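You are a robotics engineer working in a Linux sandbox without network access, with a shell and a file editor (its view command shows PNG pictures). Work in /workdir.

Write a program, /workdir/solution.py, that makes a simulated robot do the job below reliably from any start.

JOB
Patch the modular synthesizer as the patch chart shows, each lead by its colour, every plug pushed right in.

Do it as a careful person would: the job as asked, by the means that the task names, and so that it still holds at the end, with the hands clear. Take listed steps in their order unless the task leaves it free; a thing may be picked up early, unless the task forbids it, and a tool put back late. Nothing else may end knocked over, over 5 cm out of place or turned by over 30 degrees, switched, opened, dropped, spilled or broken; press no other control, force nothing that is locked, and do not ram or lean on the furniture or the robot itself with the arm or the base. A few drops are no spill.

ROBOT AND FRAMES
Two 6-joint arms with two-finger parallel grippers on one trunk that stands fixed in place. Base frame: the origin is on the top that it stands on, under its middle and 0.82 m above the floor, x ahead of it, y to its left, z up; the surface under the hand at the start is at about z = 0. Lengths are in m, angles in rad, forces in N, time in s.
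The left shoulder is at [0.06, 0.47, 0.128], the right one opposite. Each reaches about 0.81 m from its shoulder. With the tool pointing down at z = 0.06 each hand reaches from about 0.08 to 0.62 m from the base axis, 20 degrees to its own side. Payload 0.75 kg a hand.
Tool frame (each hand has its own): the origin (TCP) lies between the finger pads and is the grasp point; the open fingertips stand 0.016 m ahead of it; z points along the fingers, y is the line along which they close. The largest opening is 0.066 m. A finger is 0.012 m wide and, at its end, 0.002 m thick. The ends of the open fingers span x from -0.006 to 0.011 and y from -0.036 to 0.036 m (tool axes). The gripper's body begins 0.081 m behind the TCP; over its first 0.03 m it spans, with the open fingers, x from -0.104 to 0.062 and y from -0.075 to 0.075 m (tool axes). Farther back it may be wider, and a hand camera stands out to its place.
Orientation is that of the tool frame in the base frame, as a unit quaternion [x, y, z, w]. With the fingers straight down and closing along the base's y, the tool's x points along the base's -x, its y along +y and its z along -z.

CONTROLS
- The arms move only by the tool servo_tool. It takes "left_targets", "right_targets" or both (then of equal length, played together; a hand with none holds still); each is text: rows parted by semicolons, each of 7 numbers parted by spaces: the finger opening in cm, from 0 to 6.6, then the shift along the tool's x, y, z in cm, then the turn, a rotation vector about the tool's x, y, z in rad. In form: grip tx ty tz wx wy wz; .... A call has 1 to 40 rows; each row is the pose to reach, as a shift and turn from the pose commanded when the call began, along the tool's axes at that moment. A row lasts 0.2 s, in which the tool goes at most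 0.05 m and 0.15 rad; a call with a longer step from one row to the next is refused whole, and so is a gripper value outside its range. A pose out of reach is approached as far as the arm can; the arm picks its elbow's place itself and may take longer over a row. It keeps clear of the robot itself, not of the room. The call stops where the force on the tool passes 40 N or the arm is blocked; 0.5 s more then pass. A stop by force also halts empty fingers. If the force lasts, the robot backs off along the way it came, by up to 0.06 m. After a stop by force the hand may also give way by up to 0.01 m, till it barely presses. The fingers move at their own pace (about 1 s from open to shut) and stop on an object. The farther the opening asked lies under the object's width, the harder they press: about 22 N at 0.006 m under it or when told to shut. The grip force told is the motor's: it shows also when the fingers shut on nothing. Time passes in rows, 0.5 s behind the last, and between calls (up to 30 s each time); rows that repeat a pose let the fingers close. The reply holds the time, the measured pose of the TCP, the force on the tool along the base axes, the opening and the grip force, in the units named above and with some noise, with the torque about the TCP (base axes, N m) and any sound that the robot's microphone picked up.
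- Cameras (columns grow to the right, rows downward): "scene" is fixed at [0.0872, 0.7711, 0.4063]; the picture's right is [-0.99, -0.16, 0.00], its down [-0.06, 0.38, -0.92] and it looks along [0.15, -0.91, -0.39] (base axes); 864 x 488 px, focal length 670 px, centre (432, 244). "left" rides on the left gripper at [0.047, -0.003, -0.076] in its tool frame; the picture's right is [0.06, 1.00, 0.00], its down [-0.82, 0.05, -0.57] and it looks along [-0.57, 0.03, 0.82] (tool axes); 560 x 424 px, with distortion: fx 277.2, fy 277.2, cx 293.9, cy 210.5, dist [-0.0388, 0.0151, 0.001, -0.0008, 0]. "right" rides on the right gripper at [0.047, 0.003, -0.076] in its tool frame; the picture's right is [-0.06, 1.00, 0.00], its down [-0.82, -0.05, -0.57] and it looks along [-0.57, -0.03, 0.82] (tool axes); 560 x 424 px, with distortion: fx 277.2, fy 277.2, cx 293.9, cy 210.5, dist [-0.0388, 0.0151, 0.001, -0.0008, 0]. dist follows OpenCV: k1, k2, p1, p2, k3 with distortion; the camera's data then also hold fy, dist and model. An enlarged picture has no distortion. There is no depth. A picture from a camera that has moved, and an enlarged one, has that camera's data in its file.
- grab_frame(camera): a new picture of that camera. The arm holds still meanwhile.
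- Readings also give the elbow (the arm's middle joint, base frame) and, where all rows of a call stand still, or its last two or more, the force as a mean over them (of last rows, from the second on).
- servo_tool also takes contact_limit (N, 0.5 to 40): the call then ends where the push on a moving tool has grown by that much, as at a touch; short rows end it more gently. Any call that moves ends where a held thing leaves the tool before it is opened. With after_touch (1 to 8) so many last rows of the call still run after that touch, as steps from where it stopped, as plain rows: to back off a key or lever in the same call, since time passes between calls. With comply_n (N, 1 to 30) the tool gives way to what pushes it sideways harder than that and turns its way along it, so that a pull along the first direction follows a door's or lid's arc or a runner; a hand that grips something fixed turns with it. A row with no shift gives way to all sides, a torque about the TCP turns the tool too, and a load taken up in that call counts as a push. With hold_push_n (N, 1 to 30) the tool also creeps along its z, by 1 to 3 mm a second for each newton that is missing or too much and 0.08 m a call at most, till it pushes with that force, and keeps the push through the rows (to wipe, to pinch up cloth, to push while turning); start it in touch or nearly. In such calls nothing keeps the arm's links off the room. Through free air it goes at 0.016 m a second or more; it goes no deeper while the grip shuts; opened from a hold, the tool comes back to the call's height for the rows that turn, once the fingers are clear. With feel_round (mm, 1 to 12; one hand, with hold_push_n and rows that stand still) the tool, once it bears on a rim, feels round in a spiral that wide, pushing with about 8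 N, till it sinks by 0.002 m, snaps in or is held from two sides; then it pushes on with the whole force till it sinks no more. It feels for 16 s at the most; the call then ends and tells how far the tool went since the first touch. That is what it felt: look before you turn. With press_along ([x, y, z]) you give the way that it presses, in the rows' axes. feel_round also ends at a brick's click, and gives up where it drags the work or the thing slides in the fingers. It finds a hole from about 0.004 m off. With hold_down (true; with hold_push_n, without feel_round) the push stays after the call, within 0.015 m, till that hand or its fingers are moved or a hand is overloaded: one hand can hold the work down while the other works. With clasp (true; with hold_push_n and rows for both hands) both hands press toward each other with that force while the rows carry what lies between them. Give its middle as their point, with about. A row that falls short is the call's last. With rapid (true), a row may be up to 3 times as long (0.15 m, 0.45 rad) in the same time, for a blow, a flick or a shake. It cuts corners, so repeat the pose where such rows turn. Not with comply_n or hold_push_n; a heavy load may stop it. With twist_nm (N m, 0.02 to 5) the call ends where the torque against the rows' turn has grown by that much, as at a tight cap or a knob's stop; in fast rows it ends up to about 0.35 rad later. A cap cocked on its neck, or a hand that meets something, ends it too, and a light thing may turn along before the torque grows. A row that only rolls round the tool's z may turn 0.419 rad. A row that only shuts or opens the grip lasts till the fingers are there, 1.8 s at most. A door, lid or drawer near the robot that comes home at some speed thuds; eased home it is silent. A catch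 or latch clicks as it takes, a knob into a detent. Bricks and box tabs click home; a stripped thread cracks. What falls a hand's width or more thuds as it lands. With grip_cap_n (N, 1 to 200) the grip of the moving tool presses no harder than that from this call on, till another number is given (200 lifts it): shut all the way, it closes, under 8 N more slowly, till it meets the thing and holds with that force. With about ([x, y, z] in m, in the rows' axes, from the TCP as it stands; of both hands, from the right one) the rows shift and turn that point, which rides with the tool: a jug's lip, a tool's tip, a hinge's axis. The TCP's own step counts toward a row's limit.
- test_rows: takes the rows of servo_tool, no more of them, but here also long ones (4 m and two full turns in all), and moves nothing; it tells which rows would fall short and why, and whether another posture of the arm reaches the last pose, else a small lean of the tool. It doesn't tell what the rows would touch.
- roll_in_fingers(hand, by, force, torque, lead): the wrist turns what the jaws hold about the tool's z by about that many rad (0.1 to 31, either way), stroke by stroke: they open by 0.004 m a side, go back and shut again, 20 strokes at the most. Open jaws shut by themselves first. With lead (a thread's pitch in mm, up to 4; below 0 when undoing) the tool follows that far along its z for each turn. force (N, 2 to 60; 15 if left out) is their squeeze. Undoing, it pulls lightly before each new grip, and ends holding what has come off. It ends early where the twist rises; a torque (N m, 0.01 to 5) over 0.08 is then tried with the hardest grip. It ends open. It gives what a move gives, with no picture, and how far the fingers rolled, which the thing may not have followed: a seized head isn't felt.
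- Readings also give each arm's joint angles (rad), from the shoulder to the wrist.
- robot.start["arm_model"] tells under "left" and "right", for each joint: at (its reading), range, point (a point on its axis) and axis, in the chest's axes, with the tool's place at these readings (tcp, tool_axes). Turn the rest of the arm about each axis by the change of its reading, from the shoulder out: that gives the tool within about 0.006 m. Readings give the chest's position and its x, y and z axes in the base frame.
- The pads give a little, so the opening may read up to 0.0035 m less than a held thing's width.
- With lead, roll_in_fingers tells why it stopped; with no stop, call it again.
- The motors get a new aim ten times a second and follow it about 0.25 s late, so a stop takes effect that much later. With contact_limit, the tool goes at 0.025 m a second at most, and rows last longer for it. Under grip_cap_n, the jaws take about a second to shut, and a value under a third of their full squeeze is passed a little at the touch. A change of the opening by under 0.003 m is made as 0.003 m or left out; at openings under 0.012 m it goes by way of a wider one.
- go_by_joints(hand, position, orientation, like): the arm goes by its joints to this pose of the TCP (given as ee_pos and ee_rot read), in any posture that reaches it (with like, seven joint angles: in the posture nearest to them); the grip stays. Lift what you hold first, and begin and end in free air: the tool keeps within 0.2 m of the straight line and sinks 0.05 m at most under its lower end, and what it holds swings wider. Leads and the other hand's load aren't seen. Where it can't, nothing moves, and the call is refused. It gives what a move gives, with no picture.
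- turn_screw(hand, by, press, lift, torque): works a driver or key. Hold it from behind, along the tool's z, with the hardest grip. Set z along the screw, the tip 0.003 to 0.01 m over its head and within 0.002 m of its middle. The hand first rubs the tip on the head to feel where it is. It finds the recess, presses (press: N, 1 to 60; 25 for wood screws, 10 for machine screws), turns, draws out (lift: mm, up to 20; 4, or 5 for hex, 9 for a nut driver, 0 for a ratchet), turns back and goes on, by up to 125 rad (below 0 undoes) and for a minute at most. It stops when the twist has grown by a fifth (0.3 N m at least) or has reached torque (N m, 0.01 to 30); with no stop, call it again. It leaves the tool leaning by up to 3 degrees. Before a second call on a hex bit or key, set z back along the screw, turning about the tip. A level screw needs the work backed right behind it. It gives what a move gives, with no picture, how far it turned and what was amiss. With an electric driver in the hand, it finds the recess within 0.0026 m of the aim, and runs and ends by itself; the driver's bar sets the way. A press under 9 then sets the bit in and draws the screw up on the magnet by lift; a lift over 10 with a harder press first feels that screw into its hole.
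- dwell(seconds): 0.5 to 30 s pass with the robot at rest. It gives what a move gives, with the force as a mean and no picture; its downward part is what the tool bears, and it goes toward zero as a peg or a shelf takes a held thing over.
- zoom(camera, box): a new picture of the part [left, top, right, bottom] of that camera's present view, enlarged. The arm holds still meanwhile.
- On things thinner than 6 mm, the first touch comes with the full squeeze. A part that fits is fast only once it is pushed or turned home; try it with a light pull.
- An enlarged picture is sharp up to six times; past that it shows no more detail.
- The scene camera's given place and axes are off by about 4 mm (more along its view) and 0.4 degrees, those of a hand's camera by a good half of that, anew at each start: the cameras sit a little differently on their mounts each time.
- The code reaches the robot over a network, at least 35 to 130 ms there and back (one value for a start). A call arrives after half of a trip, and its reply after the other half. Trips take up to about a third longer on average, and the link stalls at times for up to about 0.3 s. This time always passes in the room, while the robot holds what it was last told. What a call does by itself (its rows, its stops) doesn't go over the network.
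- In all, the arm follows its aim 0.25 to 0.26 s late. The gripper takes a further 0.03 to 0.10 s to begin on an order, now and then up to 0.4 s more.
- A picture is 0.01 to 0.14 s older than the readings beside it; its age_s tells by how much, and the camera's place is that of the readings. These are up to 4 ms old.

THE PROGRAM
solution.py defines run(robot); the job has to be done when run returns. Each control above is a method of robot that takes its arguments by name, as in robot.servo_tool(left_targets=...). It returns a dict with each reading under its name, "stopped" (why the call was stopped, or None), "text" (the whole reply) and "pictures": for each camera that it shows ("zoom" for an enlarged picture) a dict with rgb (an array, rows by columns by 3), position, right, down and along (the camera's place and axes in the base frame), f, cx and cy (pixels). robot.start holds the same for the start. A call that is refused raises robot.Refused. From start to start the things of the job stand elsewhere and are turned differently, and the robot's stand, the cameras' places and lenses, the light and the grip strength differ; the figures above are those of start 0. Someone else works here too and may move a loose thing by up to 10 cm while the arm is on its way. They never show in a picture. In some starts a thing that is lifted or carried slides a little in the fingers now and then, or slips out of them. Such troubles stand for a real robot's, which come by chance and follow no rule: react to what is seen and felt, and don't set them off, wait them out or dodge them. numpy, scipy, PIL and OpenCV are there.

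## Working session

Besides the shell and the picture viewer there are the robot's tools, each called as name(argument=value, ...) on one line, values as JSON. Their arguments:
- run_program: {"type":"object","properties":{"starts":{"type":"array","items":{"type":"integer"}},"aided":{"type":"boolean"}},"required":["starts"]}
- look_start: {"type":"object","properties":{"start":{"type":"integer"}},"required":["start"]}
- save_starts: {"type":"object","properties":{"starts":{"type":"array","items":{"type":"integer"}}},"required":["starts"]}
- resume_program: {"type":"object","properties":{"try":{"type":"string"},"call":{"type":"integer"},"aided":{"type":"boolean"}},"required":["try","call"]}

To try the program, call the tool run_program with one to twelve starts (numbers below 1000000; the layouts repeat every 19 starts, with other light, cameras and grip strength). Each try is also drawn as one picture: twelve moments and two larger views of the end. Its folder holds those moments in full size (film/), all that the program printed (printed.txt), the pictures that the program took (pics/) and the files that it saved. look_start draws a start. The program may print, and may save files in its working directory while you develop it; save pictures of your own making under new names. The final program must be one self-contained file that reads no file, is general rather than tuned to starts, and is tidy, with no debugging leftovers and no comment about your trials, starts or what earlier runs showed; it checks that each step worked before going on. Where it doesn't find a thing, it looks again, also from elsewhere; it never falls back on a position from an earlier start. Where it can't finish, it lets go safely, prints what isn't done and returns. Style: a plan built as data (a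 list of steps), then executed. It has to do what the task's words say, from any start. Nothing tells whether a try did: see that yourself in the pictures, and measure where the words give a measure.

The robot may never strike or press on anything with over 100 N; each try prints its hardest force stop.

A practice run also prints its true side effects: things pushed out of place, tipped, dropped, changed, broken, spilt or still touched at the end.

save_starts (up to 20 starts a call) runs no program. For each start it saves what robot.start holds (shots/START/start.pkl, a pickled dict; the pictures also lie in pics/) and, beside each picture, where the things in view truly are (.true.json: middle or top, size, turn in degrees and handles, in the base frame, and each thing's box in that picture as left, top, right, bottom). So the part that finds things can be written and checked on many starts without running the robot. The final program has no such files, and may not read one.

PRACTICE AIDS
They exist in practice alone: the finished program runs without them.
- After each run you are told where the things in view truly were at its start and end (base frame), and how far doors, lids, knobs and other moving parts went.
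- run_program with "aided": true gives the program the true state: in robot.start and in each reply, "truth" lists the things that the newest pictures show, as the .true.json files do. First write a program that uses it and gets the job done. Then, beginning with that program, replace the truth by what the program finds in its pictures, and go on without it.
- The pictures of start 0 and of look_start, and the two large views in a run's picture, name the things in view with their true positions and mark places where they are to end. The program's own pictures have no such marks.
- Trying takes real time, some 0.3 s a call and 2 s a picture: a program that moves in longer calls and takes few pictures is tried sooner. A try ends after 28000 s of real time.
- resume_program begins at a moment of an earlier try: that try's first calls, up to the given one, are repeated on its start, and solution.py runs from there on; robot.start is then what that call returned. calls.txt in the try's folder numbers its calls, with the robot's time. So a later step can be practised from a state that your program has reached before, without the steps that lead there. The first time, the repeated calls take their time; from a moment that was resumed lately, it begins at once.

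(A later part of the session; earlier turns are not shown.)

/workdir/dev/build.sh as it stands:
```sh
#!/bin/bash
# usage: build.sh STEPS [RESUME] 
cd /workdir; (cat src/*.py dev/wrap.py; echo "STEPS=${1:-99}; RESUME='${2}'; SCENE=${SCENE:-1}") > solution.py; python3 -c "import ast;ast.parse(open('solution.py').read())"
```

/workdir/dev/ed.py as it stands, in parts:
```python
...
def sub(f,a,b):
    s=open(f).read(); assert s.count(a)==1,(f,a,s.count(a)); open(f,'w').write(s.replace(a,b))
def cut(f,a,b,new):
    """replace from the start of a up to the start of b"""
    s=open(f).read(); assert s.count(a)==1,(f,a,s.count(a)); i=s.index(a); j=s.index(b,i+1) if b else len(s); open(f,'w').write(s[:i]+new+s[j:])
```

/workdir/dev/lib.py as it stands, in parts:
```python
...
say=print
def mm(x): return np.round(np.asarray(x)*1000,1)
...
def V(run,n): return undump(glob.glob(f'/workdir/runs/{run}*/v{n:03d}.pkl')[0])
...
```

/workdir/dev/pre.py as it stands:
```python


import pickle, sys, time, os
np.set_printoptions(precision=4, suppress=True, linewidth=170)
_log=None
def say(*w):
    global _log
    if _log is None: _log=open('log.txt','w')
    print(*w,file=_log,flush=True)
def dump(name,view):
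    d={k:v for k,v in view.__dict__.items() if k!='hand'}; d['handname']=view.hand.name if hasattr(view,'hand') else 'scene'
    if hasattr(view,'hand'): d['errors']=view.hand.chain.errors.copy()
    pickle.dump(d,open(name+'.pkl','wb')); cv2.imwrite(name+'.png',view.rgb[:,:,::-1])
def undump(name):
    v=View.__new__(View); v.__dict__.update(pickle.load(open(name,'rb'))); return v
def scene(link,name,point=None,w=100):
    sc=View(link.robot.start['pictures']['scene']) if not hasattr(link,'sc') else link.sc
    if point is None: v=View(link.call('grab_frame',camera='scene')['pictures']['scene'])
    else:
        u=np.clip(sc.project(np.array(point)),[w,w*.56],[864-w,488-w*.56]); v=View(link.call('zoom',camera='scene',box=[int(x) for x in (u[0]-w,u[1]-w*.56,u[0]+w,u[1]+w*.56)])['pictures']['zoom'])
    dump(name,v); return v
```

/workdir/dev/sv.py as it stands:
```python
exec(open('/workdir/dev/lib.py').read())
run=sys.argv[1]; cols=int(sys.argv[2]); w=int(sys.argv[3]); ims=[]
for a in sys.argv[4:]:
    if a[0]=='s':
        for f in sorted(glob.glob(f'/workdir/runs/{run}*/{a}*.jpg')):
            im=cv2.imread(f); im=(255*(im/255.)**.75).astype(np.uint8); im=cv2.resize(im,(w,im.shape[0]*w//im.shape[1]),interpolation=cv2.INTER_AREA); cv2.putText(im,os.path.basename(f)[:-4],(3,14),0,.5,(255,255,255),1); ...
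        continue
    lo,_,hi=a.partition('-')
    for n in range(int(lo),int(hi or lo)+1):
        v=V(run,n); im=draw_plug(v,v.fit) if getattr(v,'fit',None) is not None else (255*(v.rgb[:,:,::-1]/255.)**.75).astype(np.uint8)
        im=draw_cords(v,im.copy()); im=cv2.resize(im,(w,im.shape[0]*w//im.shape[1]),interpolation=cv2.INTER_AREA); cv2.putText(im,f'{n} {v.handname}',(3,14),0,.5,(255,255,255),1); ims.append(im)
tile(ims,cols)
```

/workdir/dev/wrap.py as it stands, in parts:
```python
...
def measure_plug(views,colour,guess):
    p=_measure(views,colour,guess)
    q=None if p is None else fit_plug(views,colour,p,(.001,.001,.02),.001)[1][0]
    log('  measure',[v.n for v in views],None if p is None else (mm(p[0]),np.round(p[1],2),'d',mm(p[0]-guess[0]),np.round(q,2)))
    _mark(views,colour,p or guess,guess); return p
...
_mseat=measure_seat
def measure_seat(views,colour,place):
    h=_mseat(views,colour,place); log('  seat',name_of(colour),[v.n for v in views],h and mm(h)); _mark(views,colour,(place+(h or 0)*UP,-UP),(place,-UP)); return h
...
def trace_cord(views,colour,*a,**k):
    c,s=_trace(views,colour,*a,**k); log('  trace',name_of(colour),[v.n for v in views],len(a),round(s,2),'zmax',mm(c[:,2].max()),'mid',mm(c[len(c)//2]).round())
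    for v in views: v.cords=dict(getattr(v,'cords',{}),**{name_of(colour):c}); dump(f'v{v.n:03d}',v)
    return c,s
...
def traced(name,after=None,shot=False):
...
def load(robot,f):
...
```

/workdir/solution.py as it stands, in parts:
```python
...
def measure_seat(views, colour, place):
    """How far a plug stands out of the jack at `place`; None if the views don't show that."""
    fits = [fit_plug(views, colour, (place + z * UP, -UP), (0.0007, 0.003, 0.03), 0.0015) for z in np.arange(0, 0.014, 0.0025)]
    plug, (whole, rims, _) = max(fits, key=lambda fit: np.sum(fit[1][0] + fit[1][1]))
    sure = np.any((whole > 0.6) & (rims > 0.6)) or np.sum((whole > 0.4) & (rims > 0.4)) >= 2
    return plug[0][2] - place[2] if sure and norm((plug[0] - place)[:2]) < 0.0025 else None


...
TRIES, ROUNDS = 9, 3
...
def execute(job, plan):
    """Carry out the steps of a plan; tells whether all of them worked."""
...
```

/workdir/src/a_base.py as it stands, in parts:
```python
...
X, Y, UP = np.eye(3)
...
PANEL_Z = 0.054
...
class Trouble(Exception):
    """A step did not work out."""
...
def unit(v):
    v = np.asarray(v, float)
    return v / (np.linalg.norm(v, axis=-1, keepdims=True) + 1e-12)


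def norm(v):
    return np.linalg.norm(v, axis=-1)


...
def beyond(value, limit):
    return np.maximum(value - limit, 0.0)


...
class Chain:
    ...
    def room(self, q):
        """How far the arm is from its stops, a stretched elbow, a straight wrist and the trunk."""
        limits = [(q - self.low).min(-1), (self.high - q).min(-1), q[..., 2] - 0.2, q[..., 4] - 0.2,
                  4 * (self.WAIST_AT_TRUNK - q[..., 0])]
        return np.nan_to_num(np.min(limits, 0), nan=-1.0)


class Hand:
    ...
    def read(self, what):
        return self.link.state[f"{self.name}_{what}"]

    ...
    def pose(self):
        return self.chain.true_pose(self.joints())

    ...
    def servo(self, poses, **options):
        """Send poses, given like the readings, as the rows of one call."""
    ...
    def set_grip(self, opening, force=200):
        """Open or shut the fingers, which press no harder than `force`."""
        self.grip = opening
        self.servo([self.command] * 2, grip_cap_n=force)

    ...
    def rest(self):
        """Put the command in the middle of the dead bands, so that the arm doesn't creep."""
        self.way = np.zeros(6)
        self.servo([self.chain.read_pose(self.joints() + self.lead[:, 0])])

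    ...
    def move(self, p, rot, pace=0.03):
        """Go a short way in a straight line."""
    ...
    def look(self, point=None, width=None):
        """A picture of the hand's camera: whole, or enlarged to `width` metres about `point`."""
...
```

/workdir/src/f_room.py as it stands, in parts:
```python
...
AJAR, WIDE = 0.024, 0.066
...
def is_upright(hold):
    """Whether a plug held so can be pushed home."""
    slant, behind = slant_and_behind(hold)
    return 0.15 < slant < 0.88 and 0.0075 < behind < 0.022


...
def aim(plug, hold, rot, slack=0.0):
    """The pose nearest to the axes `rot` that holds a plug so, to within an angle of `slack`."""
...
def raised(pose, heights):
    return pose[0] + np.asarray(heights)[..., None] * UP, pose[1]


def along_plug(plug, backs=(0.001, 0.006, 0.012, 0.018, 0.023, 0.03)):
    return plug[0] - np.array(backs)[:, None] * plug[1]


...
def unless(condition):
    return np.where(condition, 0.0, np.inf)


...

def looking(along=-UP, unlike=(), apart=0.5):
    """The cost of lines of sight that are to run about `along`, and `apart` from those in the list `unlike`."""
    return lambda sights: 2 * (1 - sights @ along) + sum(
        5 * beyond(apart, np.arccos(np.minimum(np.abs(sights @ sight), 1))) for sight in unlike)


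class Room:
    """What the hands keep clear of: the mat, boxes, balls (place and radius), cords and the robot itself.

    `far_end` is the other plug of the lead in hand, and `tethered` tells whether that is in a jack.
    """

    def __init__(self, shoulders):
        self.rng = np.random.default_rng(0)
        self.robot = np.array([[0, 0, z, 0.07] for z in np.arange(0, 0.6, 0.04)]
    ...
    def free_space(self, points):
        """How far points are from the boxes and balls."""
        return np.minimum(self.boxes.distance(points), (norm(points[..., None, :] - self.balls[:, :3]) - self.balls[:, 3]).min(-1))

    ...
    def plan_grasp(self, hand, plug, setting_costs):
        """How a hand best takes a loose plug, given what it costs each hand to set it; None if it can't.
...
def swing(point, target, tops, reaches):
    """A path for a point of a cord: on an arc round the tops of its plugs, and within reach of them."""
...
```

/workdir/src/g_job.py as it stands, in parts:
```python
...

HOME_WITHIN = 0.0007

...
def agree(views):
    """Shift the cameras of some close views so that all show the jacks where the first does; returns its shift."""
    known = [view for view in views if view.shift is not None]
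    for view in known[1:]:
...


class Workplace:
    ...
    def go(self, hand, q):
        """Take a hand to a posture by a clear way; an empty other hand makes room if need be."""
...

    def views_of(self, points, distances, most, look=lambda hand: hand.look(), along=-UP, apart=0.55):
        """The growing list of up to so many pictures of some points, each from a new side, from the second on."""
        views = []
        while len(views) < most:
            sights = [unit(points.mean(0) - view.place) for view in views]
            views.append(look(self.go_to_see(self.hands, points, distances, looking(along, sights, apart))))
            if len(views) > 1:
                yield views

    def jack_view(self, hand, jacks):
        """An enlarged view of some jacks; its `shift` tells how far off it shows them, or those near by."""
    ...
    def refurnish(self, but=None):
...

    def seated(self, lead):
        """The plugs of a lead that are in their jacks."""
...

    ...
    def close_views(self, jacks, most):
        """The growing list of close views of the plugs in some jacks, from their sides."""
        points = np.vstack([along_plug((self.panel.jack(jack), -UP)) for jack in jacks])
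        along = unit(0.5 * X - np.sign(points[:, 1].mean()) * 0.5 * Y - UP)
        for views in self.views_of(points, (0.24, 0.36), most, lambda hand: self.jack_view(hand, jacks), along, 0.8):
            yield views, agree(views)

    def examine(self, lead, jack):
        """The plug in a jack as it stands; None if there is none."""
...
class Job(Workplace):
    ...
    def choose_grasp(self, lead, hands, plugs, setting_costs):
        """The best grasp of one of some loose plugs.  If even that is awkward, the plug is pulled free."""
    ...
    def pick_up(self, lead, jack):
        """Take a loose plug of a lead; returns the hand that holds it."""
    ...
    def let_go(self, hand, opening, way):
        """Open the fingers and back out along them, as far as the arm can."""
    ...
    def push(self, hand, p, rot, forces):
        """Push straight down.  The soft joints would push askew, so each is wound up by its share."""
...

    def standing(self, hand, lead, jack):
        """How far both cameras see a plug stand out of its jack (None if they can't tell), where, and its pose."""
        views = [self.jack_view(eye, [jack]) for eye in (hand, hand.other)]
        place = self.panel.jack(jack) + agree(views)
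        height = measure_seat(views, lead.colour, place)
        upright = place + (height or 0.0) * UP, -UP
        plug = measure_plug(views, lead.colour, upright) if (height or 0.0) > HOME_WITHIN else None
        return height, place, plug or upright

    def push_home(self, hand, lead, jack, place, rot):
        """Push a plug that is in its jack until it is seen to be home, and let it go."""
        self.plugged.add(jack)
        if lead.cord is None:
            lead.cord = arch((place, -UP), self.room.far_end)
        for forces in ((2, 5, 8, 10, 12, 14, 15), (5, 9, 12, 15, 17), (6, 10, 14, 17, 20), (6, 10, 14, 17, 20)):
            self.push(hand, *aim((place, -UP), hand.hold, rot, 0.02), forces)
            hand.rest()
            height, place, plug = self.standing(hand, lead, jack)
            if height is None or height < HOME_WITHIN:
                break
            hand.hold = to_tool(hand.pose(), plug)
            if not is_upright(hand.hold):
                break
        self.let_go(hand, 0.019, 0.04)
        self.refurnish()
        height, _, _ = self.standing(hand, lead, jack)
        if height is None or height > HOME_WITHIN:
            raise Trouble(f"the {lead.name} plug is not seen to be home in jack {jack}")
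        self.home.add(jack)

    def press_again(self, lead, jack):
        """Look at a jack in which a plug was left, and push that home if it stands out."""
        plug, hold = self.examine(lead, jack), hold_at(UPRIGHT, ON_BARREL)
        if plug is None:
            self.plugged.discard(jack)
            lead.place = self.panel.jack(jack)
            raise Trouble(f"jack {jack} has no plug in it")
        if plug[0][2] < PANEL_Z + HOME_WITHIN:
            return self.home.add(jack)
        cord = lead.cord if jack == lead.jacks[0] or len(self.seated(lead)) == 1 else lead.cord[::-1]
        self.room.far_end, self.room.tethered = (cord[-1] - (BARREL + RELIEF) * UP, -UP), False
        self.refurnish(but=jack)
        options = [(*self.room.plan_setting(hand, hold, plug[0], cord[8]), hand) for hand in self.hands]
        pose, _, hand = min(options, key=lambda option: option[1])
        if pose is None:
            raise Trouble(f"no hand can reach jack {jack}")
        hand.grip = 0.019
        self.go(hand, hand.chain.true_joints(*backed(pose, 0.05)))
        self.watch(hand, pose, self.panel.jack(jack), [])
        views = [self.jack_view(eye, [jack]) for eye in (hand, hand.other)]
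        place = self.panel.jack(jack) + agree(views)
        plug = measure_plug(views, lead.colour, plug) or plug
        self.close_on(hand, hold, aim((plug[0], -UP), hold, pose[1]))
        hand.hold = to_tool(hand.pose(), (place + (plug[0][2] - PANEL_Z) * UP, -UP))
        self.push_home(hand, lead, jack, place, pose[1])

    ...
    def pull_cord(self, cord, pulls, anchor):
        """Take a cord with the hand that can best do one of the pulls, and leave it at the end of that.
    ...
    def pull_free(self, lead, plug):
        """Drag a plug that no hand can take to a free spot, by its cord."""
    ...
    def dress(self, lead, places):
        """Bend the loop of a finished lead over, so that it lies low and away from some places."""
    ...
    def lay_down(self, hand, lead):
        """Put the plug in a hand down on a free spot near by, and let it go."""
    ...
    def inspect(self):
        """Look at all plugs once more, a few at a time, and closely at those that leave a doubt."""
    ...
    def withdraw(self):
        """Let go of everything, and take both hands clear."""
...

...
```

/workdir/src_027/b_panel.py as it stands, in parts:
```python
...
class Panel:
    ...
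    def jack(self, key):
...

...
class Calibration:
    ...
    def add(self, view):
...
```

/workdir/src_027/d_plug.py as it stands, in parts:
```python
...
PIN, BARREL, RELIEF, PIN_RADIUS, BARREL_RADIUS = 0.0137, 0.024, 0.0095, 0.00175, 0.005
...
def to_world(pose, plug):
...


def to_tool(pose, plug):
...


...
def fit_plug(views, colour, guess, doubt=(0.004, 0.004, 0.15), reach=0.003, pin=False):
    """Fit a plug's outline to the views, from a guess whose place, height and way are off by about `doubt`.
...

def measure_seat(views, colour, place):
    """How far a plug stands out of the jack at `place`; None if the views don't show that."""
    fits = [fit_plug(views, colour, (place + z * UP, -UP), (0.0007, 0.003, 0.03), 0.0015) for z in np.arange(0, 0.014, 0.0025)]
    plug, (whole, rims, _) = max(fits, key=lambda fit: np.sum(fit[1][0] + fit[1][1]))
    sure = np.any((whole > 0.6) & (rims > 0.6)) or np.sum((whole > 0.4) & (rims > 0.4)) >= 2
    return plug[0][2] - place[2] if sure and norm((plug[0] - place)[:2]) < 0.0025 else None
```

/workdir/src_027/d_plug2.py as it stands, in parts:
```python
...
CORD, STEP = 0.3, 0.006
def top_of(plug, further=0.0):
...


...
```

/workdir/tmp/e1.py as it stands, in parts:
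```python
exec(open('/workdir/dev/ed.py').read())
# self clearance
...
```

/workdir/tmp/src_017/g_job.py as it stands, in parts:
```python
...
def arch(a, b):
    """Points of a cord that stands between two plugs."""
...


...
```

View /workdir/tmp/m.png

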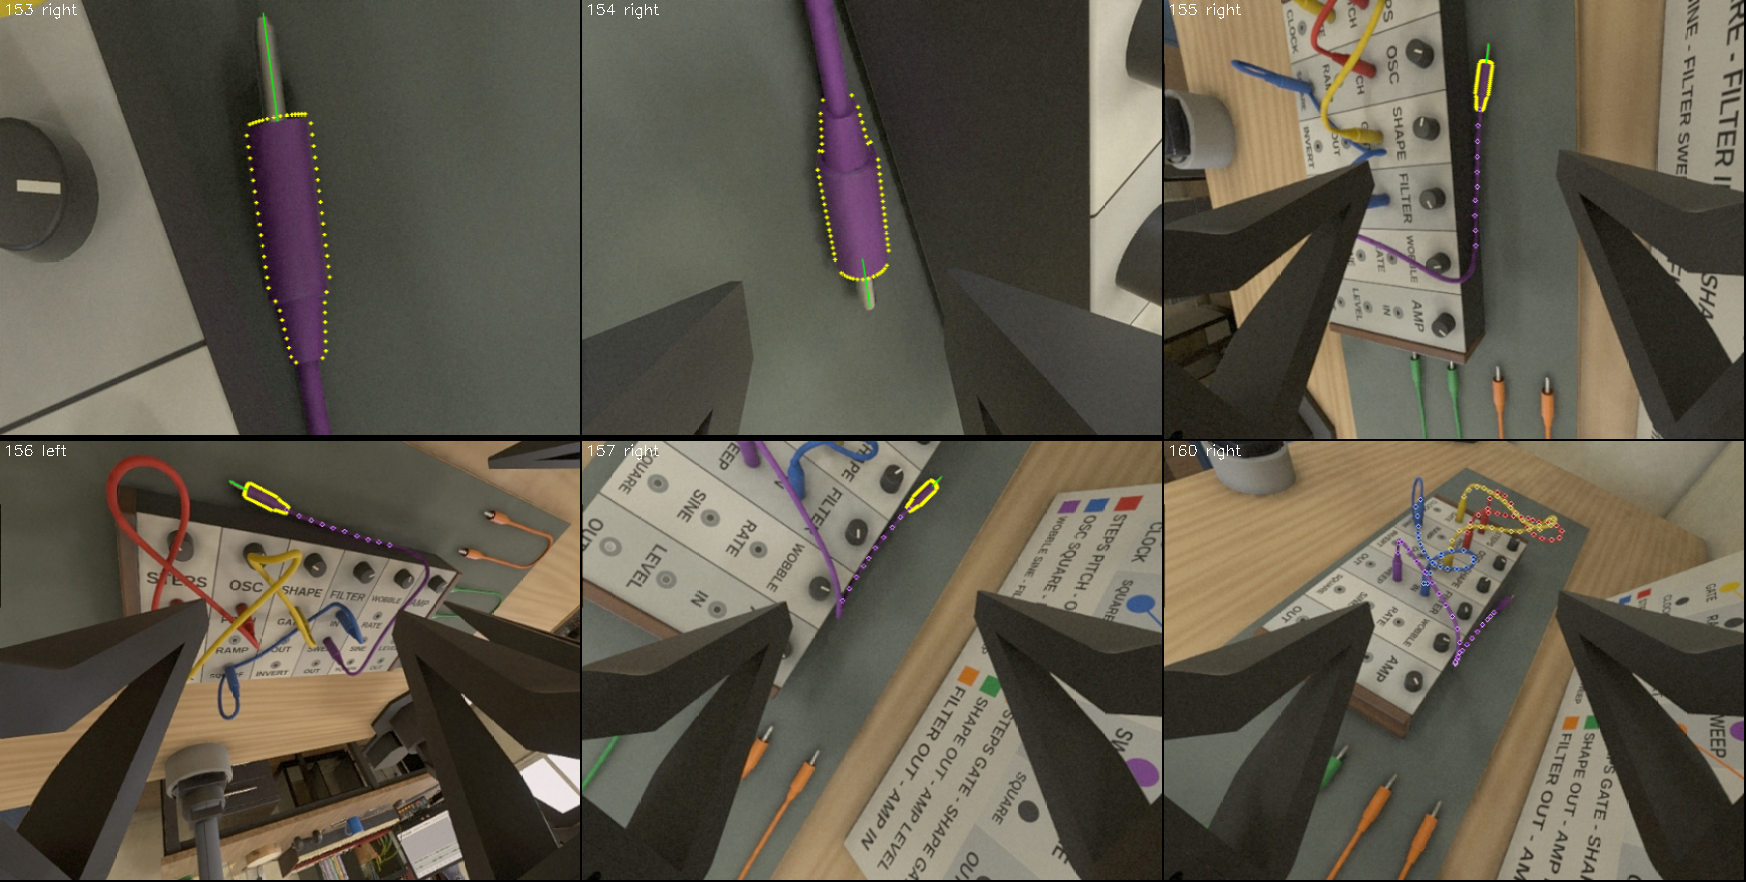

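```bash
cd /workdir; cat > tmp/e2.py <<'EOF'
exec(open('/workdir/dev/ed.py').read())
cut(D,'def measure_seat(',None,'''def measure_seat(views, colour, place):
    """How far a plug stands out of the jack at `place`, at most; None if no view shows that.

    Only views from the side count, and only if they show the rim, which a cord under it would hide.
    """
    heights = []
    for view in views:
        fits = [fit_plug([view], colour, (place + z * UP, -UP), (0.0002, 0.003, 0.02), 0.0015)
                for z in np.arange(0, 0.014, 0.0025) if unit(view.place - place)[2] < 0.92]
        plug, (whole, rims, _) = max(fits, key=lambda fit: fit[1][0] + fit[1][1], default=(None, (0, 0, 0)))
        if whole > 0.5 and rims > 0.7:
            heights.append(plug[0][2] - place[2])
    return max(heights, default=None)
''')
sub(G,'HOME_WITHIN = 0.0007','HOME_WITHIN, JAMMED_FROM = 0.0005, 0.0016')
cut(F,'def looking(','class Room:','''def looking(along=-UP, unlike=(), apart=0.5, steepest=1.0):
    """The cost of lines of sight that are to run about `along`, and `apart` from those in the list `unlike`."""
    return lambda sights: 2 * (1 - sights @ along) + 40 * beyond(-sights[:, 2], steepest) + sum(
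        5 * beyond(apart, np.arccos(np.minimum(np.abs(sights @ sight), 1))) for sight in unlike)


''')
sub(G,'''look=lambda hand: hand.look(), along=-UP, apart=0.55):''','''look=lambda hand: hand.look(), along=-UP, apart=0.55, steepest=1.0):''')
sub(G,'''looking(along, sights, apart))))''','''looking(along, sights, apart, steepest))))''')
sub(G,'''jack_view(hand, jacks), along, 0.8):''','''jack_view(hand, jacks), along, 0.8, 0.84):''')
cut(G,'    def standing(self','    def press_again(','''    def standing(self, hand, lead, jack):
        """What both cameras see of a plug in its jack: how far it stands out, the jack's place, and its pose."""
        views = [self.jack_view(eye, [jack]) for eye in (hand, hand.other)]
        place = self.panel.jack(jack) + agree(views)
        height, plug = measure_seat(views, lead.colour, place), to_world(hand.pose(), hand.hold) if hand.hold else None
        if plug is not None and (height is None or height > HOME_WITHIN):
            plug = plug if height is None else (place + height * UP, -UP)
            plug = measure_plug(views, lead.colour, plug) or plug
        return height, place, plug

    def push_home(self, hand, lead, jack, place, rot):
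        """Push a plug that is in its jack until it is seen to be home, and let it go.

        One that jams, as on a loop of its cord, is drawn out again and laid down for a fresh start.
        """
        self.plugged.add(jack)
        for forces in ((2, 5, 8, 10, 12, 14, 15), (5, 9, 12, 15, 17), (6, 10, 14, 17, 20), (6, 10, 14, 17, 20)):
            self.push(hand, *aim((place, -UP), hand.hold, rot, 0.02), forces)
            hand.rest()
            height, place, plug = self.standing(hand, lead, jack)
            if (plug[0][2] - PANEL_Z if height is None else height) < HOME_WITHIN:
                break
            hand.hold = to_tool(hand.pose(), plug)
            if not is_upright(hand.hold):
                break
        else:
            if height is not None and height > JAMMED_FROM:
                self.plugged.discard(jack)
                hand.move(*raised(hand.pose(), 0.02), pace=0.004)
                hand.move(*raised(hand.pose(), 0.05))
                self.lay_down(hand, lead)
                raise Trouble(f"the {lead.name} plug jams in jack {jack}")
        if lead.cord is None:
            lead.cord = arch((place, -UP), self.room.far_end)
        self.let_go(hand, 0.019, 0.04)
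        self.refurnish()
        height, _, _ = self.standing(hand, lead, jack)
        if height is None or height > HOME_WITHIN:
            raise Trouble(f"the {lead.name} plug is not seen to be home in jack {jack}")
        self.home.add(jack)

''')
EOF
sed -n '/def press_again/,/def pull_cord/p' src/g_job.py | head -12; cat dev/ed.py
```

```text
    def press_again(self, lead, jack):
        """Look at a jack in which a plug was left, and push that home if it stands out."""
        plug, hold = self.examine(lead, jack), hold_at(UPRIGHT, ON_BARREL)
        if plug is None:
            self.plugged.discard(jack)
            lead.place = self.panel.jack(jack)
            raise Trouble(f"jack {jack} has no plug in it")
        if plug[0][2] < PANEL_Z + HOME_WITHIN:
            return self.home.add(jack)
        cord = lead.cord if jack == lead.jacks[0] or len(self.seated(lead)) == 1 else lead.cord[::-1]
        self.room.far_end, self.room.tethered = (cord[-1] - (BARREL + RELIEF) * UP, -UP), False
        self.refurnish(but=jack)
A,B,C,D,E_,F,G=['/workdir/src/'+n for n in ('a_base.py','b_panel.py','c_solids.py','d_plug.py','e_chart.py','f_room.py','g_job.py')]
W='/workdir/dev/wrap.py'
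def sub(f,a,b):
    s=open(f).read(); assert s.count(a)==1,(f,a,s.count(a)); open(f,'w').write(s.replace(a,b))
def cut(f,a,b,new):
    """replace from the start of a up to the start of b"""
    s=open(f).read(); assert s.count(a)==1,(f,a,s.count(a)); i=s.index(a); j=s.index(b,i+1) if b else len(s); open(f,'w').write(s[:i]+new+s[j:])
```

```bash
cd /workdir; python3 - <<'EOF'
s=open('tmp/e2.py').read(); i=s.index("cut(G,'    def standing(self'")
s=s[:i]+r"""cut(G,'    def standing(self','    def press_again(','''    def standing(self, hand, lead, jack):
        \"\"\"Both cameras' views of a plug in its jack, the jack's place in them, and how far the plug stands out.\"\"\"
        views = [self.jack_view(eye, [jack]) for eye in (hand, hand.other)]
        place = self.panel.jack(jack) + agree(views)
        return views, place, measure_seat(views, lead.colour, place)

    def push_home(self, hand, lead, jack, place, rot):
        \"\"\"Push a plug that is in its jack until it is seen to be home, and let it go.\"\"\"
        self.plugged.add(jack)
        if lead.cord is None:
            lead.cord = arch((place, -UP), self.room.far_end)
        for forces in ((2, 5, 8, 10, 12, 14, 15), (5, 9, 12, 15, 17), (6, 10, 14, 17, 20), (6, 10, 14, 17, 20)):
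            self.push(hand, *aim((place, -UP), hand.hold, rot, 0.02), forces)
            hand.rest()
            views, place, height = self.standing(hand, lead, jack)
            if height is None or height < HOME_WITHIN:
                break
            plug = place + height * UP, -UP
            hand.hold = to_tool(hand.pose(), measure_plug(views, lead.colour, plug) or plug)
            if not is_upright(hand.hold):
                break
        else:
            if height > JAMMED_FROM:
                self.draw_out(hand, lead, jack)
                raise Trouble(f"the {lead.name} plug jams in jack {jack}")
        self.let_go(hand, 0.019, 0.04)
        self.refurnish()
        _, _, height = self.standing(hand, lead, jack)
        if height is None or height > HOME_WITHIN:
            raise Trouble(f"the {lead.name} plug is not seen to be home in jack {jack}")
        self.home.add(jack)

    def draw_out(self, hand, lead, jack):
        \"\"\"Take a plug out of its jack again and lay it down, so that a loop of its cord can spring open.\"\"\"
        hand.move(*raised(hand.pose(), 0.022), pace=0.004)
        self.plugged.discard(jack)
        hand.move(*raised(hand.pose(), 0.05))
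        self.lay_down(hand, lead)

''')
sub(G,'''        self.room.far_end, self.room.tethered = (cord[-1] - (BARREL + RELIEF) * UP, -UP), False
''','''        self.room.far_end, self.room.tethered = (cord[-1] - (BARREL + RELIEF) * UP, -UP), len(self.seated(lead)) == 2
''')
# inspect
cut(G,'    def inspect(self)','    def withdraw(','''    def inspect(self):
        \"\"\"Look at all plugs once more, a few at a time, and closely at those that leave a doubt.\"\"\"
        leads = {jack: lead for lead in self.leads for jack in lead.jacks if jack in self.home}
        for column in range(0, 6, 2):
            heights = {jack: None for jack in leads if jack[0] in (column, column + 1)}
            for views, shift in self.close_views(list(heights), 4) if heights else ():
                heights = {jack: measure_seat(views, leads[jack].colour, self.panel.jack(jack) + shift) if height is None
                           else height for jack, height in heights.items()}
                if None not in heights.values():
                    break
            for jack in [jack for jack, height in heights.items() if height is None or height > HOME_WITHIN]:
                try:
                    plug = self.examine(leads[jack], jack)
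                    if plug is None or plug[0][2] > PANEL_Z + HOME_WITHIN:
                        self.home.discard(jack)
                except Trouble as trouble:
                    say(trouble)

''')
# light grip on cords by the opening
sub(A,'''    def servo(self, poses, **options):''','''    def servo(self, poses):''')
sub(A,'''**{self.name + "_targets": text}, **options)''','''**{self.name + "_targets": text})''')
sub(A,'''    def set_grip(self, opening, force=200):
        \"\"\"Open or shut the fingers, which press no harder than `force`.\"\"\"
        self.grip = opening
        self.servo([self.command] * 2, grip_cap_n=force)
''','''    def set_grip(self, opening):
        self.grip = opening
        self.servo([self.command] * 2)
''')
sub(G,'hand.set_grip(0.0, force=2)','hand.set_grip(ON_CORD)')
sub(F,'AJAR, WIDE = 0.024, 0.066','ON_CORD, AJAR, WIDE = 0.0018, 0.024, 0.066')
sub(W,"if o==0 and sys._getframe(1).f_code.co_name=='pull_cord'","if o<.01 and sys._getframe(1).f_code.co_name=='pull_cord'")
sub(W,"if o>0 and sys._getframe(1).f_code.co_name=='pull_cord'","if o>.01 and sys._getframe(1).f_code.co_name=='pull_cord'")
# grasp fallbacks
cut(G,'    def choose_grasp(','    def pick_up(','''    def choose_grasp(self, lead, plugs, setting_costs, favourite=None):
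        \"\"\"The best grasp of one of some loose plugs.  If even that is awkward, the plug is pulled free first.\"\"\"
        grasps = [self.room.plan_grasp(hand, plug, setting_costs) for hand in self.hands for plug in plugs]
        grasp = min(filter(None, grasps), key=lambda grasp: grasp.cost - 12 * (grasp.hand is favourite), default=None)
        if grasp is None or grasp.cost > 16 * 3 ** lead.pulls:
            lead.pulls += 1
            if self.pull_free(lead, plugs[0]):
                raise Trouble(f"the {lead.name} plug had to be pulled free")
        if grasp is None:
            raise Trouble(f"no hand can take the {lead.name} plug")
        return grasp

''')
sub(G,'self.choose_grasp(lead, self.hands, plugs, costs)','self.choose_grasp(lead, plugs, costs)')
sub(G,'''        grasp = self.choose_grasp(lead, [hand], [plug], costs)
        hand.grip = grasp.opening
''','''        grasp = self.choose_grasp(lead, [plug], costs, hand)
        hand = grasp.hand
        hand.grip = grasp.opening
''')
sub(G,'''        \"\"\"Take a cord with the hand that can best do one of the pulls, and leave it at the end of that.
''','''        \"\"\"Take a cord with the hand that can best do one of the pulls; returns where it was left, or None.
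''')
sub(G,'''        if path is None:
            raise Trouble("no hand can take the cord")
''','''        if path is None:
            return None
''')
cut(G,'    def pull_free(','    def dress(','''    def pull_free(self, lead, plug):
        \"\"\"Drag a plug that no hand can take to a free spot, by its cord; tells whether a hand could do so.\"\"\"
        views = list(self.views_of(along_plug(plug, np.linspace(0, 0.1, 11)), (0.24, 0.36), 3))[-1]
        cord, _ = trace_cord(views, lead.colour, measure_plug(views, lead.colour, plug) or plug, length=0.17)
        tops = [top_of(seated) for seated in self.seated(lead)] or [cord[-1] * [1, 1, 0]]
        targets = tops[0] * [1, 1, 0] + self.room.rng.uniform([-0.2, -0.2, 0.04], [0.2, 0.2, 0.06], (3000, 3))
        costs, pulls = 60 * beyond(0.07, self.room.free_space(targets)) + 30 * beyond(0.2, norm(targets[:, :2])), []
        for k in range(4, len(cord) - 1, 2):
            reach, ways = 0.82 * (CORD - k * STEP), norm(targets[:, None] - cord[[0, k]])
            totals = costs + unless(norm(targets - tops[0]) < reach) + 3 * ways[:, 0] + 30 * beyond(0.04, ways.min(1)) + 0.1 * k
            pulls.append((k, swing(cord[k], targets[np.argmin(totals)], tops, [reach]), totals.min()))
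        target = self.pull_cord(cord, pulls, tops[0])
        lead.place = lead.place if target is None else target * [1, 1, 0.4]
        return target is not None

''')
sub(G,'''        target = self.pull_cord(lead.cord, pulls, tops.mean(0))
        lead.cord = loops[:, np.argmin(norm(targets - target))]
''','''        target = self.pull_cord(lead.cord, pulls, tops.mean(0))
        if target is None:
            raise Trouble("no hand can take the cord")
        lead.cord = loops[:, np.argmin(norm(targets - target))]
''')
sub(W,"traced('pull_cord',lambda s,a,r:mm(r),shot=True)","traced('pull_cord',lambda s,a,r:r is not None and mm(r),shot=True)\ntraced('draw_out',shot=True)")
"""
open('tmp/e2.py','w').write(s)
EOF
python3 tmp/e2.py && dev/build.sh 99 && cat > tmp/t10.py <<'EOF'
exec(open('/workdir/dev/lib.py').read())
data=pickle.load(open('tmp/seats.pkl','rb')); out=[]
for run,ns,c,h,place,col in data[::3]+[d for d in data if d[0]=='029_start13' and d[2]=='blue']:
    place=place.copy(); place[2]=PANEL_Z; r=measure_seat([V(run,n) for n in ns],col,place); out.append(r)
    if r is None or r>.0004: print(run,ns,c,h,r and mm(r))
print(len(out))
EOF
python3 tmp/t10.py
```

```text
025_start24 [233, 234] blue 0.2 0.4
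027_start22 [149, 150] purple -0.4 0.6
027_start25 [249, 250] green -0.1 0.4
027_start30 [51, 52] red 0.1 0.5
027_start30 [333, 334] blue 0.3 None
027_start31 [100, 101] blue 1.3 1.5
027_start31 [112, 113] blue 0.3 0.7
027_start31 [190, 191] purple 4.3 6.0
027_start31 [199, 200] purple 5.4 6.1
027_start31 [207, 208] purple 1.2 2.1
027_start31 [290, 291, 292, 293] purple 1.4 1.5
029_start13 [109, 110] blue 0.5 2.5
029_start13 [291, 292] blue 2.6 3.1
029_start13 [297, 298] blue 2.7 2.8
029_start13 [313, 314, 315, 316] blue 2.9 3.4
029_start13 [321, 322] orange -0.1 0.7
029_start13 [340, 341] orange -0.5 None
029_start13 [105, 106] blue 1.0 2.4
029_start13 [107, 108] blue 0.9 2.7
029_start13 [109, 110] blue 0.5 2.5
029_start13 [111, 112] blue 0.6 2.5
029_start13 [276, 277, 278, 279] blue 3.0 3.1
029_start13 [280, 281] blue 4.6 None
029_start13 [287, 288] blue 3.8 None
029_start13 [291, 292] blue 2.6 3.1
029_start13 [293, 294] blue 2.6 None
029_start13 [295, 296] blue 2.5 2.7
029_start13 [297, 298] blue 2.7 2.8
029_start13 [299, 300] blue 2.9 3.0
029_start13 [306, 307] blue 0.1 None
029_start13 [313, 314, 315, 316] blue 2.9 3.4
029_start13 [317, 318] blue 3.8 None
029_start13 [323, 324] blue 0.9 None
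029_start13 [327, 328] blue 2.2 3.0
127
```

```bash
cd /workdir; python3 - <<'EOF'
exec(open('/workdir/dev/ed.py').read())
sub(D,'''    return max(heights, default=None)
''','''    return max(np.mean(heights), max(heights) - 0.001) if heights else None
''')
sub(D,'out of the jack at `place`, at most; None','out of the jack at `place`; None')
EOF
grep STATE runs/029_start8/log.txt | head -2; dev/build.sh 99 /workdir/runs/029_start8/state00.pkl; cat >> solution.py <<'EOF'
def experiment(job):
    global HOME_WITHIN, JAMMED_FROM, TRIES
    lead=[l for l in job.leads if l.name=='blue'][0]; jack=(1,2)
    execute(job,[('plug_in',lead,jack),('survey',)])
    keep=HOME_WITHIN,JAMMED_FROM; HOME_WITHIN=JAMMED_FROM=-1; job.home.clear()
    execute(job,[('press_again',lead,jack)])
    HOME_WITHIN,JAMMED_FROM=keep
    execute(job,[('recover',lead,jack,False),('plug_in',lead,jack),('survey',),('plug_in',lead,(3,0)),('survey',)])
    job.dress(lead,np.array([job.panel.jack((2,1)),job.panel.jack((3,2))]))
    execute(job,[('survey',),('inspect',),('withdraw',)])
EOF
```

```text
[79 132s] STATE 0 call 79
[163 256s] STATE 1 call 163
```

resume_program(try="runs/029_start8", call=79)

```text
start 8: the program ran to its end; ended at 962 s after 488 calls; force stops 0; side effects: none; picture: runs/030_start8/film.png
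truly, at the start (base frame, m): red patch lead middle [0.253, 0.202, 0.01]; red plug middle [0.228, 0.109, 0.013], turned 91.0 degrees; yellow patch lead middle [0.236, -0.394, 0.01]; yellow plug middle [0.217, -0.3, 0.013], turned 108.0 degrees; yellow plug middle [0.261, -0.301, 0.013], turned 128.0 degrees; blue patch lead middle [0.345, 0.199, 0.01]; blue plug middle [0.32, 0.106, 0.013], turned 148.0 degrees; blue plug middle [0.364, 0.105, 0.013], turned 43.0 degrees; green patch lead middle [0.328, -0.397, 0.01]; green plug middle [0.309, -0.303, 0.013], turned 91.0 degrees; green plug middle [0.353, -0.304, 0.013], turned 101.0 degrees; purple patch lead middle [0.437, 0.197, 0.01]; purple plug middle [0.412, 0.104, 0.013], turned 95.0 degrees; purple plug middle [0.456, 0.102, 0.013], turned 136.0 degrees; orange patch lead middle [0.42, -0.4, 0.01]; orange plug middle [0.401, -0.305, 0.013], turned 106.0 degrees
truly, at the end (base frame, m): red patch lead middle [0.253, 0.202, 0.01]; red plug middle [0.228, 0.109, 0.013], turned 9.0 degrees; red plug middle [0.272, 0.108, 0.013], turned 24.0 degrees; yellow patch lead middle [0.236, -0.394, 0.01]; yellow plug middle [0.217, -0.3, 0.013], turned 155.0 degrees; yellow plug middle [0.261, -0.301, 0.013], turned 159.0 degrees; blue patch lead middle [0.333, -0.077, 0.127]; blue plug middle [0.276, -0.024, 0.064], turned 134.0 degrees; blue plug middle [0.349, -0.116, 0.066], turned -32.0 degrees; green patch lead middle [0.328, -0.397, 0.01]; green plug middle [0.308, -0.303, 0.013], turned 153.0 degrees; green plug middle [0.353, -0.304, 0.013], turned 162.0 degrees; purple patch lead middle [0.437, 0.197, 0.01]; purple plug middle [0.412, 0.104, 0.013], turned 43.0 degrees; purple plug middle [0.456, 0.102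, 0.013], turned 110.0 degrees; orange patch lead middle [0.42, -0.4, 0.01]
press_again did not work out: the blue plug jams in jack (1, 2)
survey did not work out: the right hand was stopped: stopped in row 5 (right hand): the arm was blocked; the commanded pose is now the measured one
```

```bash
cd /workdir; grep -vE "miss|grasp|measure|  pin" runs/030_start8/log.txt | cut -c1-200 | tail -62; ls runs/030_start8/*.jpg
```

```text
[286 447s]  stray [ 0.1 0.4 -0. ]
[294 459s]  sight_pin ('right','[10.1 -0.7 22.5][28. -0.]')
[307 479s]  sink [268.7 -25.2 59.2] [270. -26.  52.1]
[309 482s]  push ((6.3),[1.5,2.2,5.5]
[309 482s]  enter (True,(6.3),[1.5,2.2,5.5],'x',[-0.57,-0.68,-0.47])
[314 488s]  push ((-0.4),[4.1,6.0,20.1]
[317 489s]  seat blue [66,67] -0.5
[322 493s]  seat blue [68,69] -0.2
[323 493s] survey
[335 522s]  place_panel (True,[321.2,-98.8,-20.3])
[335 522s]  search blue [70,71,72] []
[335 522s]  trace blue [70,71,72] 1 0.27 zmax 100.5 mid [ 306. -123.  55.]
[339 533s]  search blue [70,71,72,73] []
[339 533s]  trace blue [70,71,72,73] 1 0.18 zmax 104.0 mid [ 308. -123.  57.]
[343 542s]  search blue [70,71,72,73,74] []
[343 542s]  trace blue [70,71,72,73,74] 1 0.05 zmax 105.0 mid [ 311. -123.  55.]
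[343 542s] plug_in blue (3,0)
[343 542s] pick_up blue (3,0)
[343 542s] locate blue
[351 564s]  search blue [75,76] []
[355 573s]  search blue [75,76,77] []
[363 590s]  search blue [78,79] [[195.0,-50.0,11.0],[-0.1,0.8,-0.6],0.81),[268.0,-27.0,52.0],[-0.1,-0.0,-1.0],0.7)]
[388 626s]  close_on ('right','[-5.9 0. 20.7][-45.  0.]','w',0.0089,'at',[195.1,-58.1,29.8],'z',[-0.01,0.07,-1. ],'err',[-0.2,-0.1,0.5])
[390 627s] hand_over right blue (3,0)
[399 644s]  search blue [82,83] []
[407 653s]  close_on ('left','[11.8 0. 11.5][-90.  0.]','w',0.0022,'at',[393.5,-3.7,158. ],'z',[ 0.39,-0.56,-0.73],'err',[-0.7,-0.8,-0.7])
[411 657s] hand_over left blue (3,0)
[428 685s]  close_on ('right','[ 8.8 0. 23.3][25. 0.]','w',0.0085,'at',[359.1,-69.7,179.7],'z',[ 0.02,0.25,-0.97],'err',[-0.8,0.5,-0.2])
[432 689s] set_plug right blue (3,0)
[442 705s]  sight_pin ('right','[ 9.8 -0.6 22.5][29. 0.]')
[450 718s]  sink [ 335.6 -122.5  57.7] [ 335.1 -122.8  53.4]
[452 720s]  push ((6.9),[1.1,1.1,6.0]
[452 720s]  enter (True,(6.9),[1.1,1.1,6.0],'x',[ 0.67,-0.56,-0.48])
[458 728s]  push ((-0.1),[7.9,4.1,21.7]
[461 729s]  seat blue [89,90] -0.2
[466 733s]  seat blue [91,92] -0.2
[467 733s] survey
[479 761s]  place_panel (True,[321.2,-98.8,-20.3])
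[479 761s]  trace blue [93,94,95] 2 0.33 zmax 109.0 mid [ 266. -129.  51.]
[479 761s] dress blue
[484 773s]  cord width right 0.003 5.9 [ 251.9 -133.3  84.7] [-0.11 0.63 -0.77]
[487 780s]  cord end (0.003,5.2)
[488 784s]  pull_cord [405.5 -66.2 89.5]
[489 784s] survey
[491 786s] inspect
[499 804s]  seat blue [96,97] None
[503 814s]  seat blue [96,97,98] None
[508 827s]  seat blue [96,97,98,99] None
[508 827s] examine blue (1,2)
[515 840s]  seat blue [100,101] None
[519 850s]  seat blue [100,101,102] None
[523 858s]  seat blue [100,101,102,103] None
[527 868s]  seat blue [100,101,102,103,104] None
[534 884s]  seat blue [105,106] None
[538 892s]  seat blue [105,106,107] None
[541 898s]  seat blue [105,106,107,108] None
[541 898s] examine blue (3,0)
[549 914s]  seat blue [109,110] None
[553 924s]  seat blue [109,110,111] None
[557 933s]  seat blue [109,110,111,112] None
[561 942s]  seat blue [109,110,111,112,113] None
[561 942s]  search blue [109,110,111,112,113] [[350.0,-118.0,55.0],[-0.1,-0.2,-1.0],0.91),[333.0,-138.0,93.0],[-0.6,-0.8,0.2],0.69)]
runs/030_start8/s0094_pick_up.jpg
runs/030_start8/s0115_hand_over.jpg
runs/030_start8/s0150_set_plug.jpg
runs/030_start8/s0212_draw_out.jpg
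runs/030_start8/s0249_pick_up.jpg
runs/030_start8/s0269_hand_over.jpg
runs/030_start8/s0323_set_plug.jpg
runs/030_start8/s0390_pick_up.jpg
runs/030_start8/s0411_hand_over.jpg
runs/030_start8/s0432_hand_over.jpg
runs/030_start8/s0467_set_plug.jpg
runs/030_start8/s0489_pull_cord.jpg
```

```bash
cd /workdir; grep -E "place_panel|draw_out|REPLY" runs/030_start8/log.txt | cut -c1-250; python3 dev/sv.py 030_start8 3 580 s0212 s0467 s0489 93 95 96
```

```text
[161 250s]  place_panel (True,[322.2,-98.1,-27.4])
[204 310s] draw_out right blue (1,2)
[227 353s]  place_panel (True,[321.2,-98.8,-20.3])
[335 522s]  place_panel (True,[321.2,-98.8,-20.3])
[479 761s]  place_panel (True,[321.2,-98.8,-20.3])
[490 786s] REPLY stopped in row 5 (right hand): the arm was blocked; the commanded pose is now the measured one ['stops so far: 1','stopped in row 5 (right hand): the arm was blocked; the commanded pose is now the measured one']
```

View /workdir/tmp/m.png

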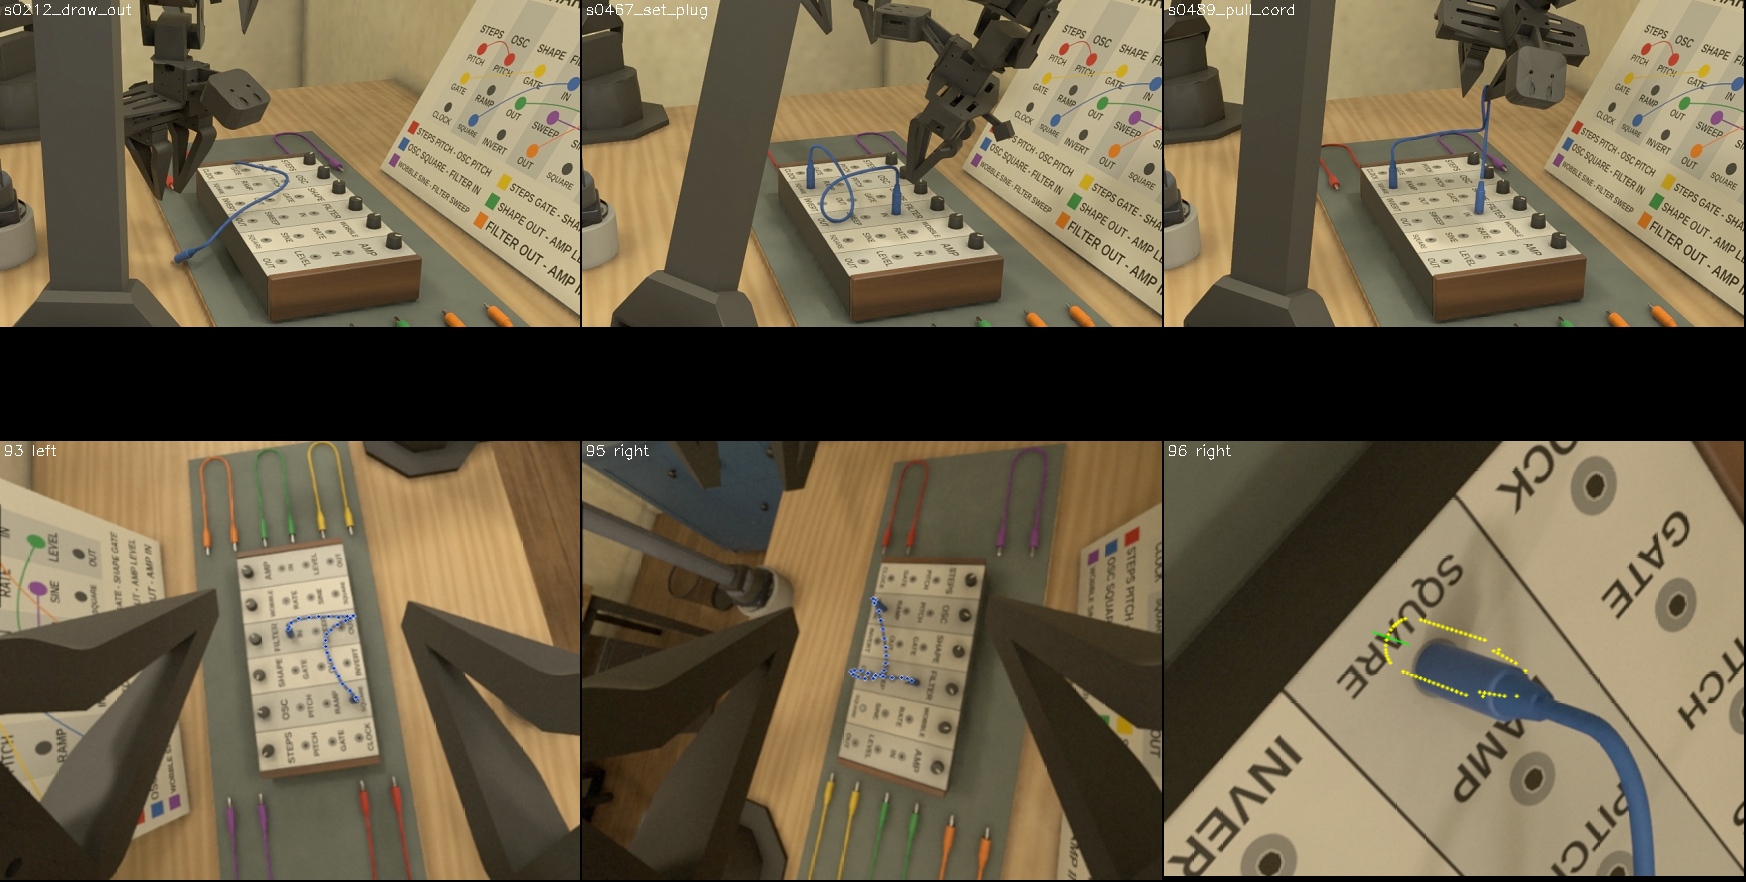

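```bash
cd /workdir; sed -n '400,412p' runs/030_start8/calls.txt; grep -n "" runs/030_start8/calls.txt | sed -n '1,3p;476,492p'
```

```text
400 645.6 s servo_tool
401 646.6 s servo_tool
402 648.1 s servo_tool
403 649.1 s servo_tool
404 650.1 s servo_tool
405 651.1 s servo_tool
406 651.9 s servo_tool
407 653.3 s servo_tool
408 654.5 s servo_tool
409 656.4 s servo_tool
410 657.2 s servo_tool
411 657.3 s zoom
412 662.0 s servo_tool
1:1 5.3 s servo_tool
2:2 6.1 s servo_tool
3:3 8.3 s servo_tool
476:476 755.1 s grab_frame
477:477 760.1 s servo_tool
478:478 761.0 s servo_tool
479:479 761.1 s grab_frame
480:480 767.5 s servo_tool
481:481 769.4 s servo_tool
482:482 770.2 s servo_tool
483:483 771.8 s servo_tool
484:484 773.0 s servo_tool
485:485 777.8 s servo_tool
486:486 779.0 s servo_tool
487:487 780.4 s servo_tool
488:488 783.9 s servo_tool
489:489 784.0 s zoom
490:490 785.7 s servo_tool
491:491 786.5 s go_by_joints
492:492 791.7 s servo_tool
```

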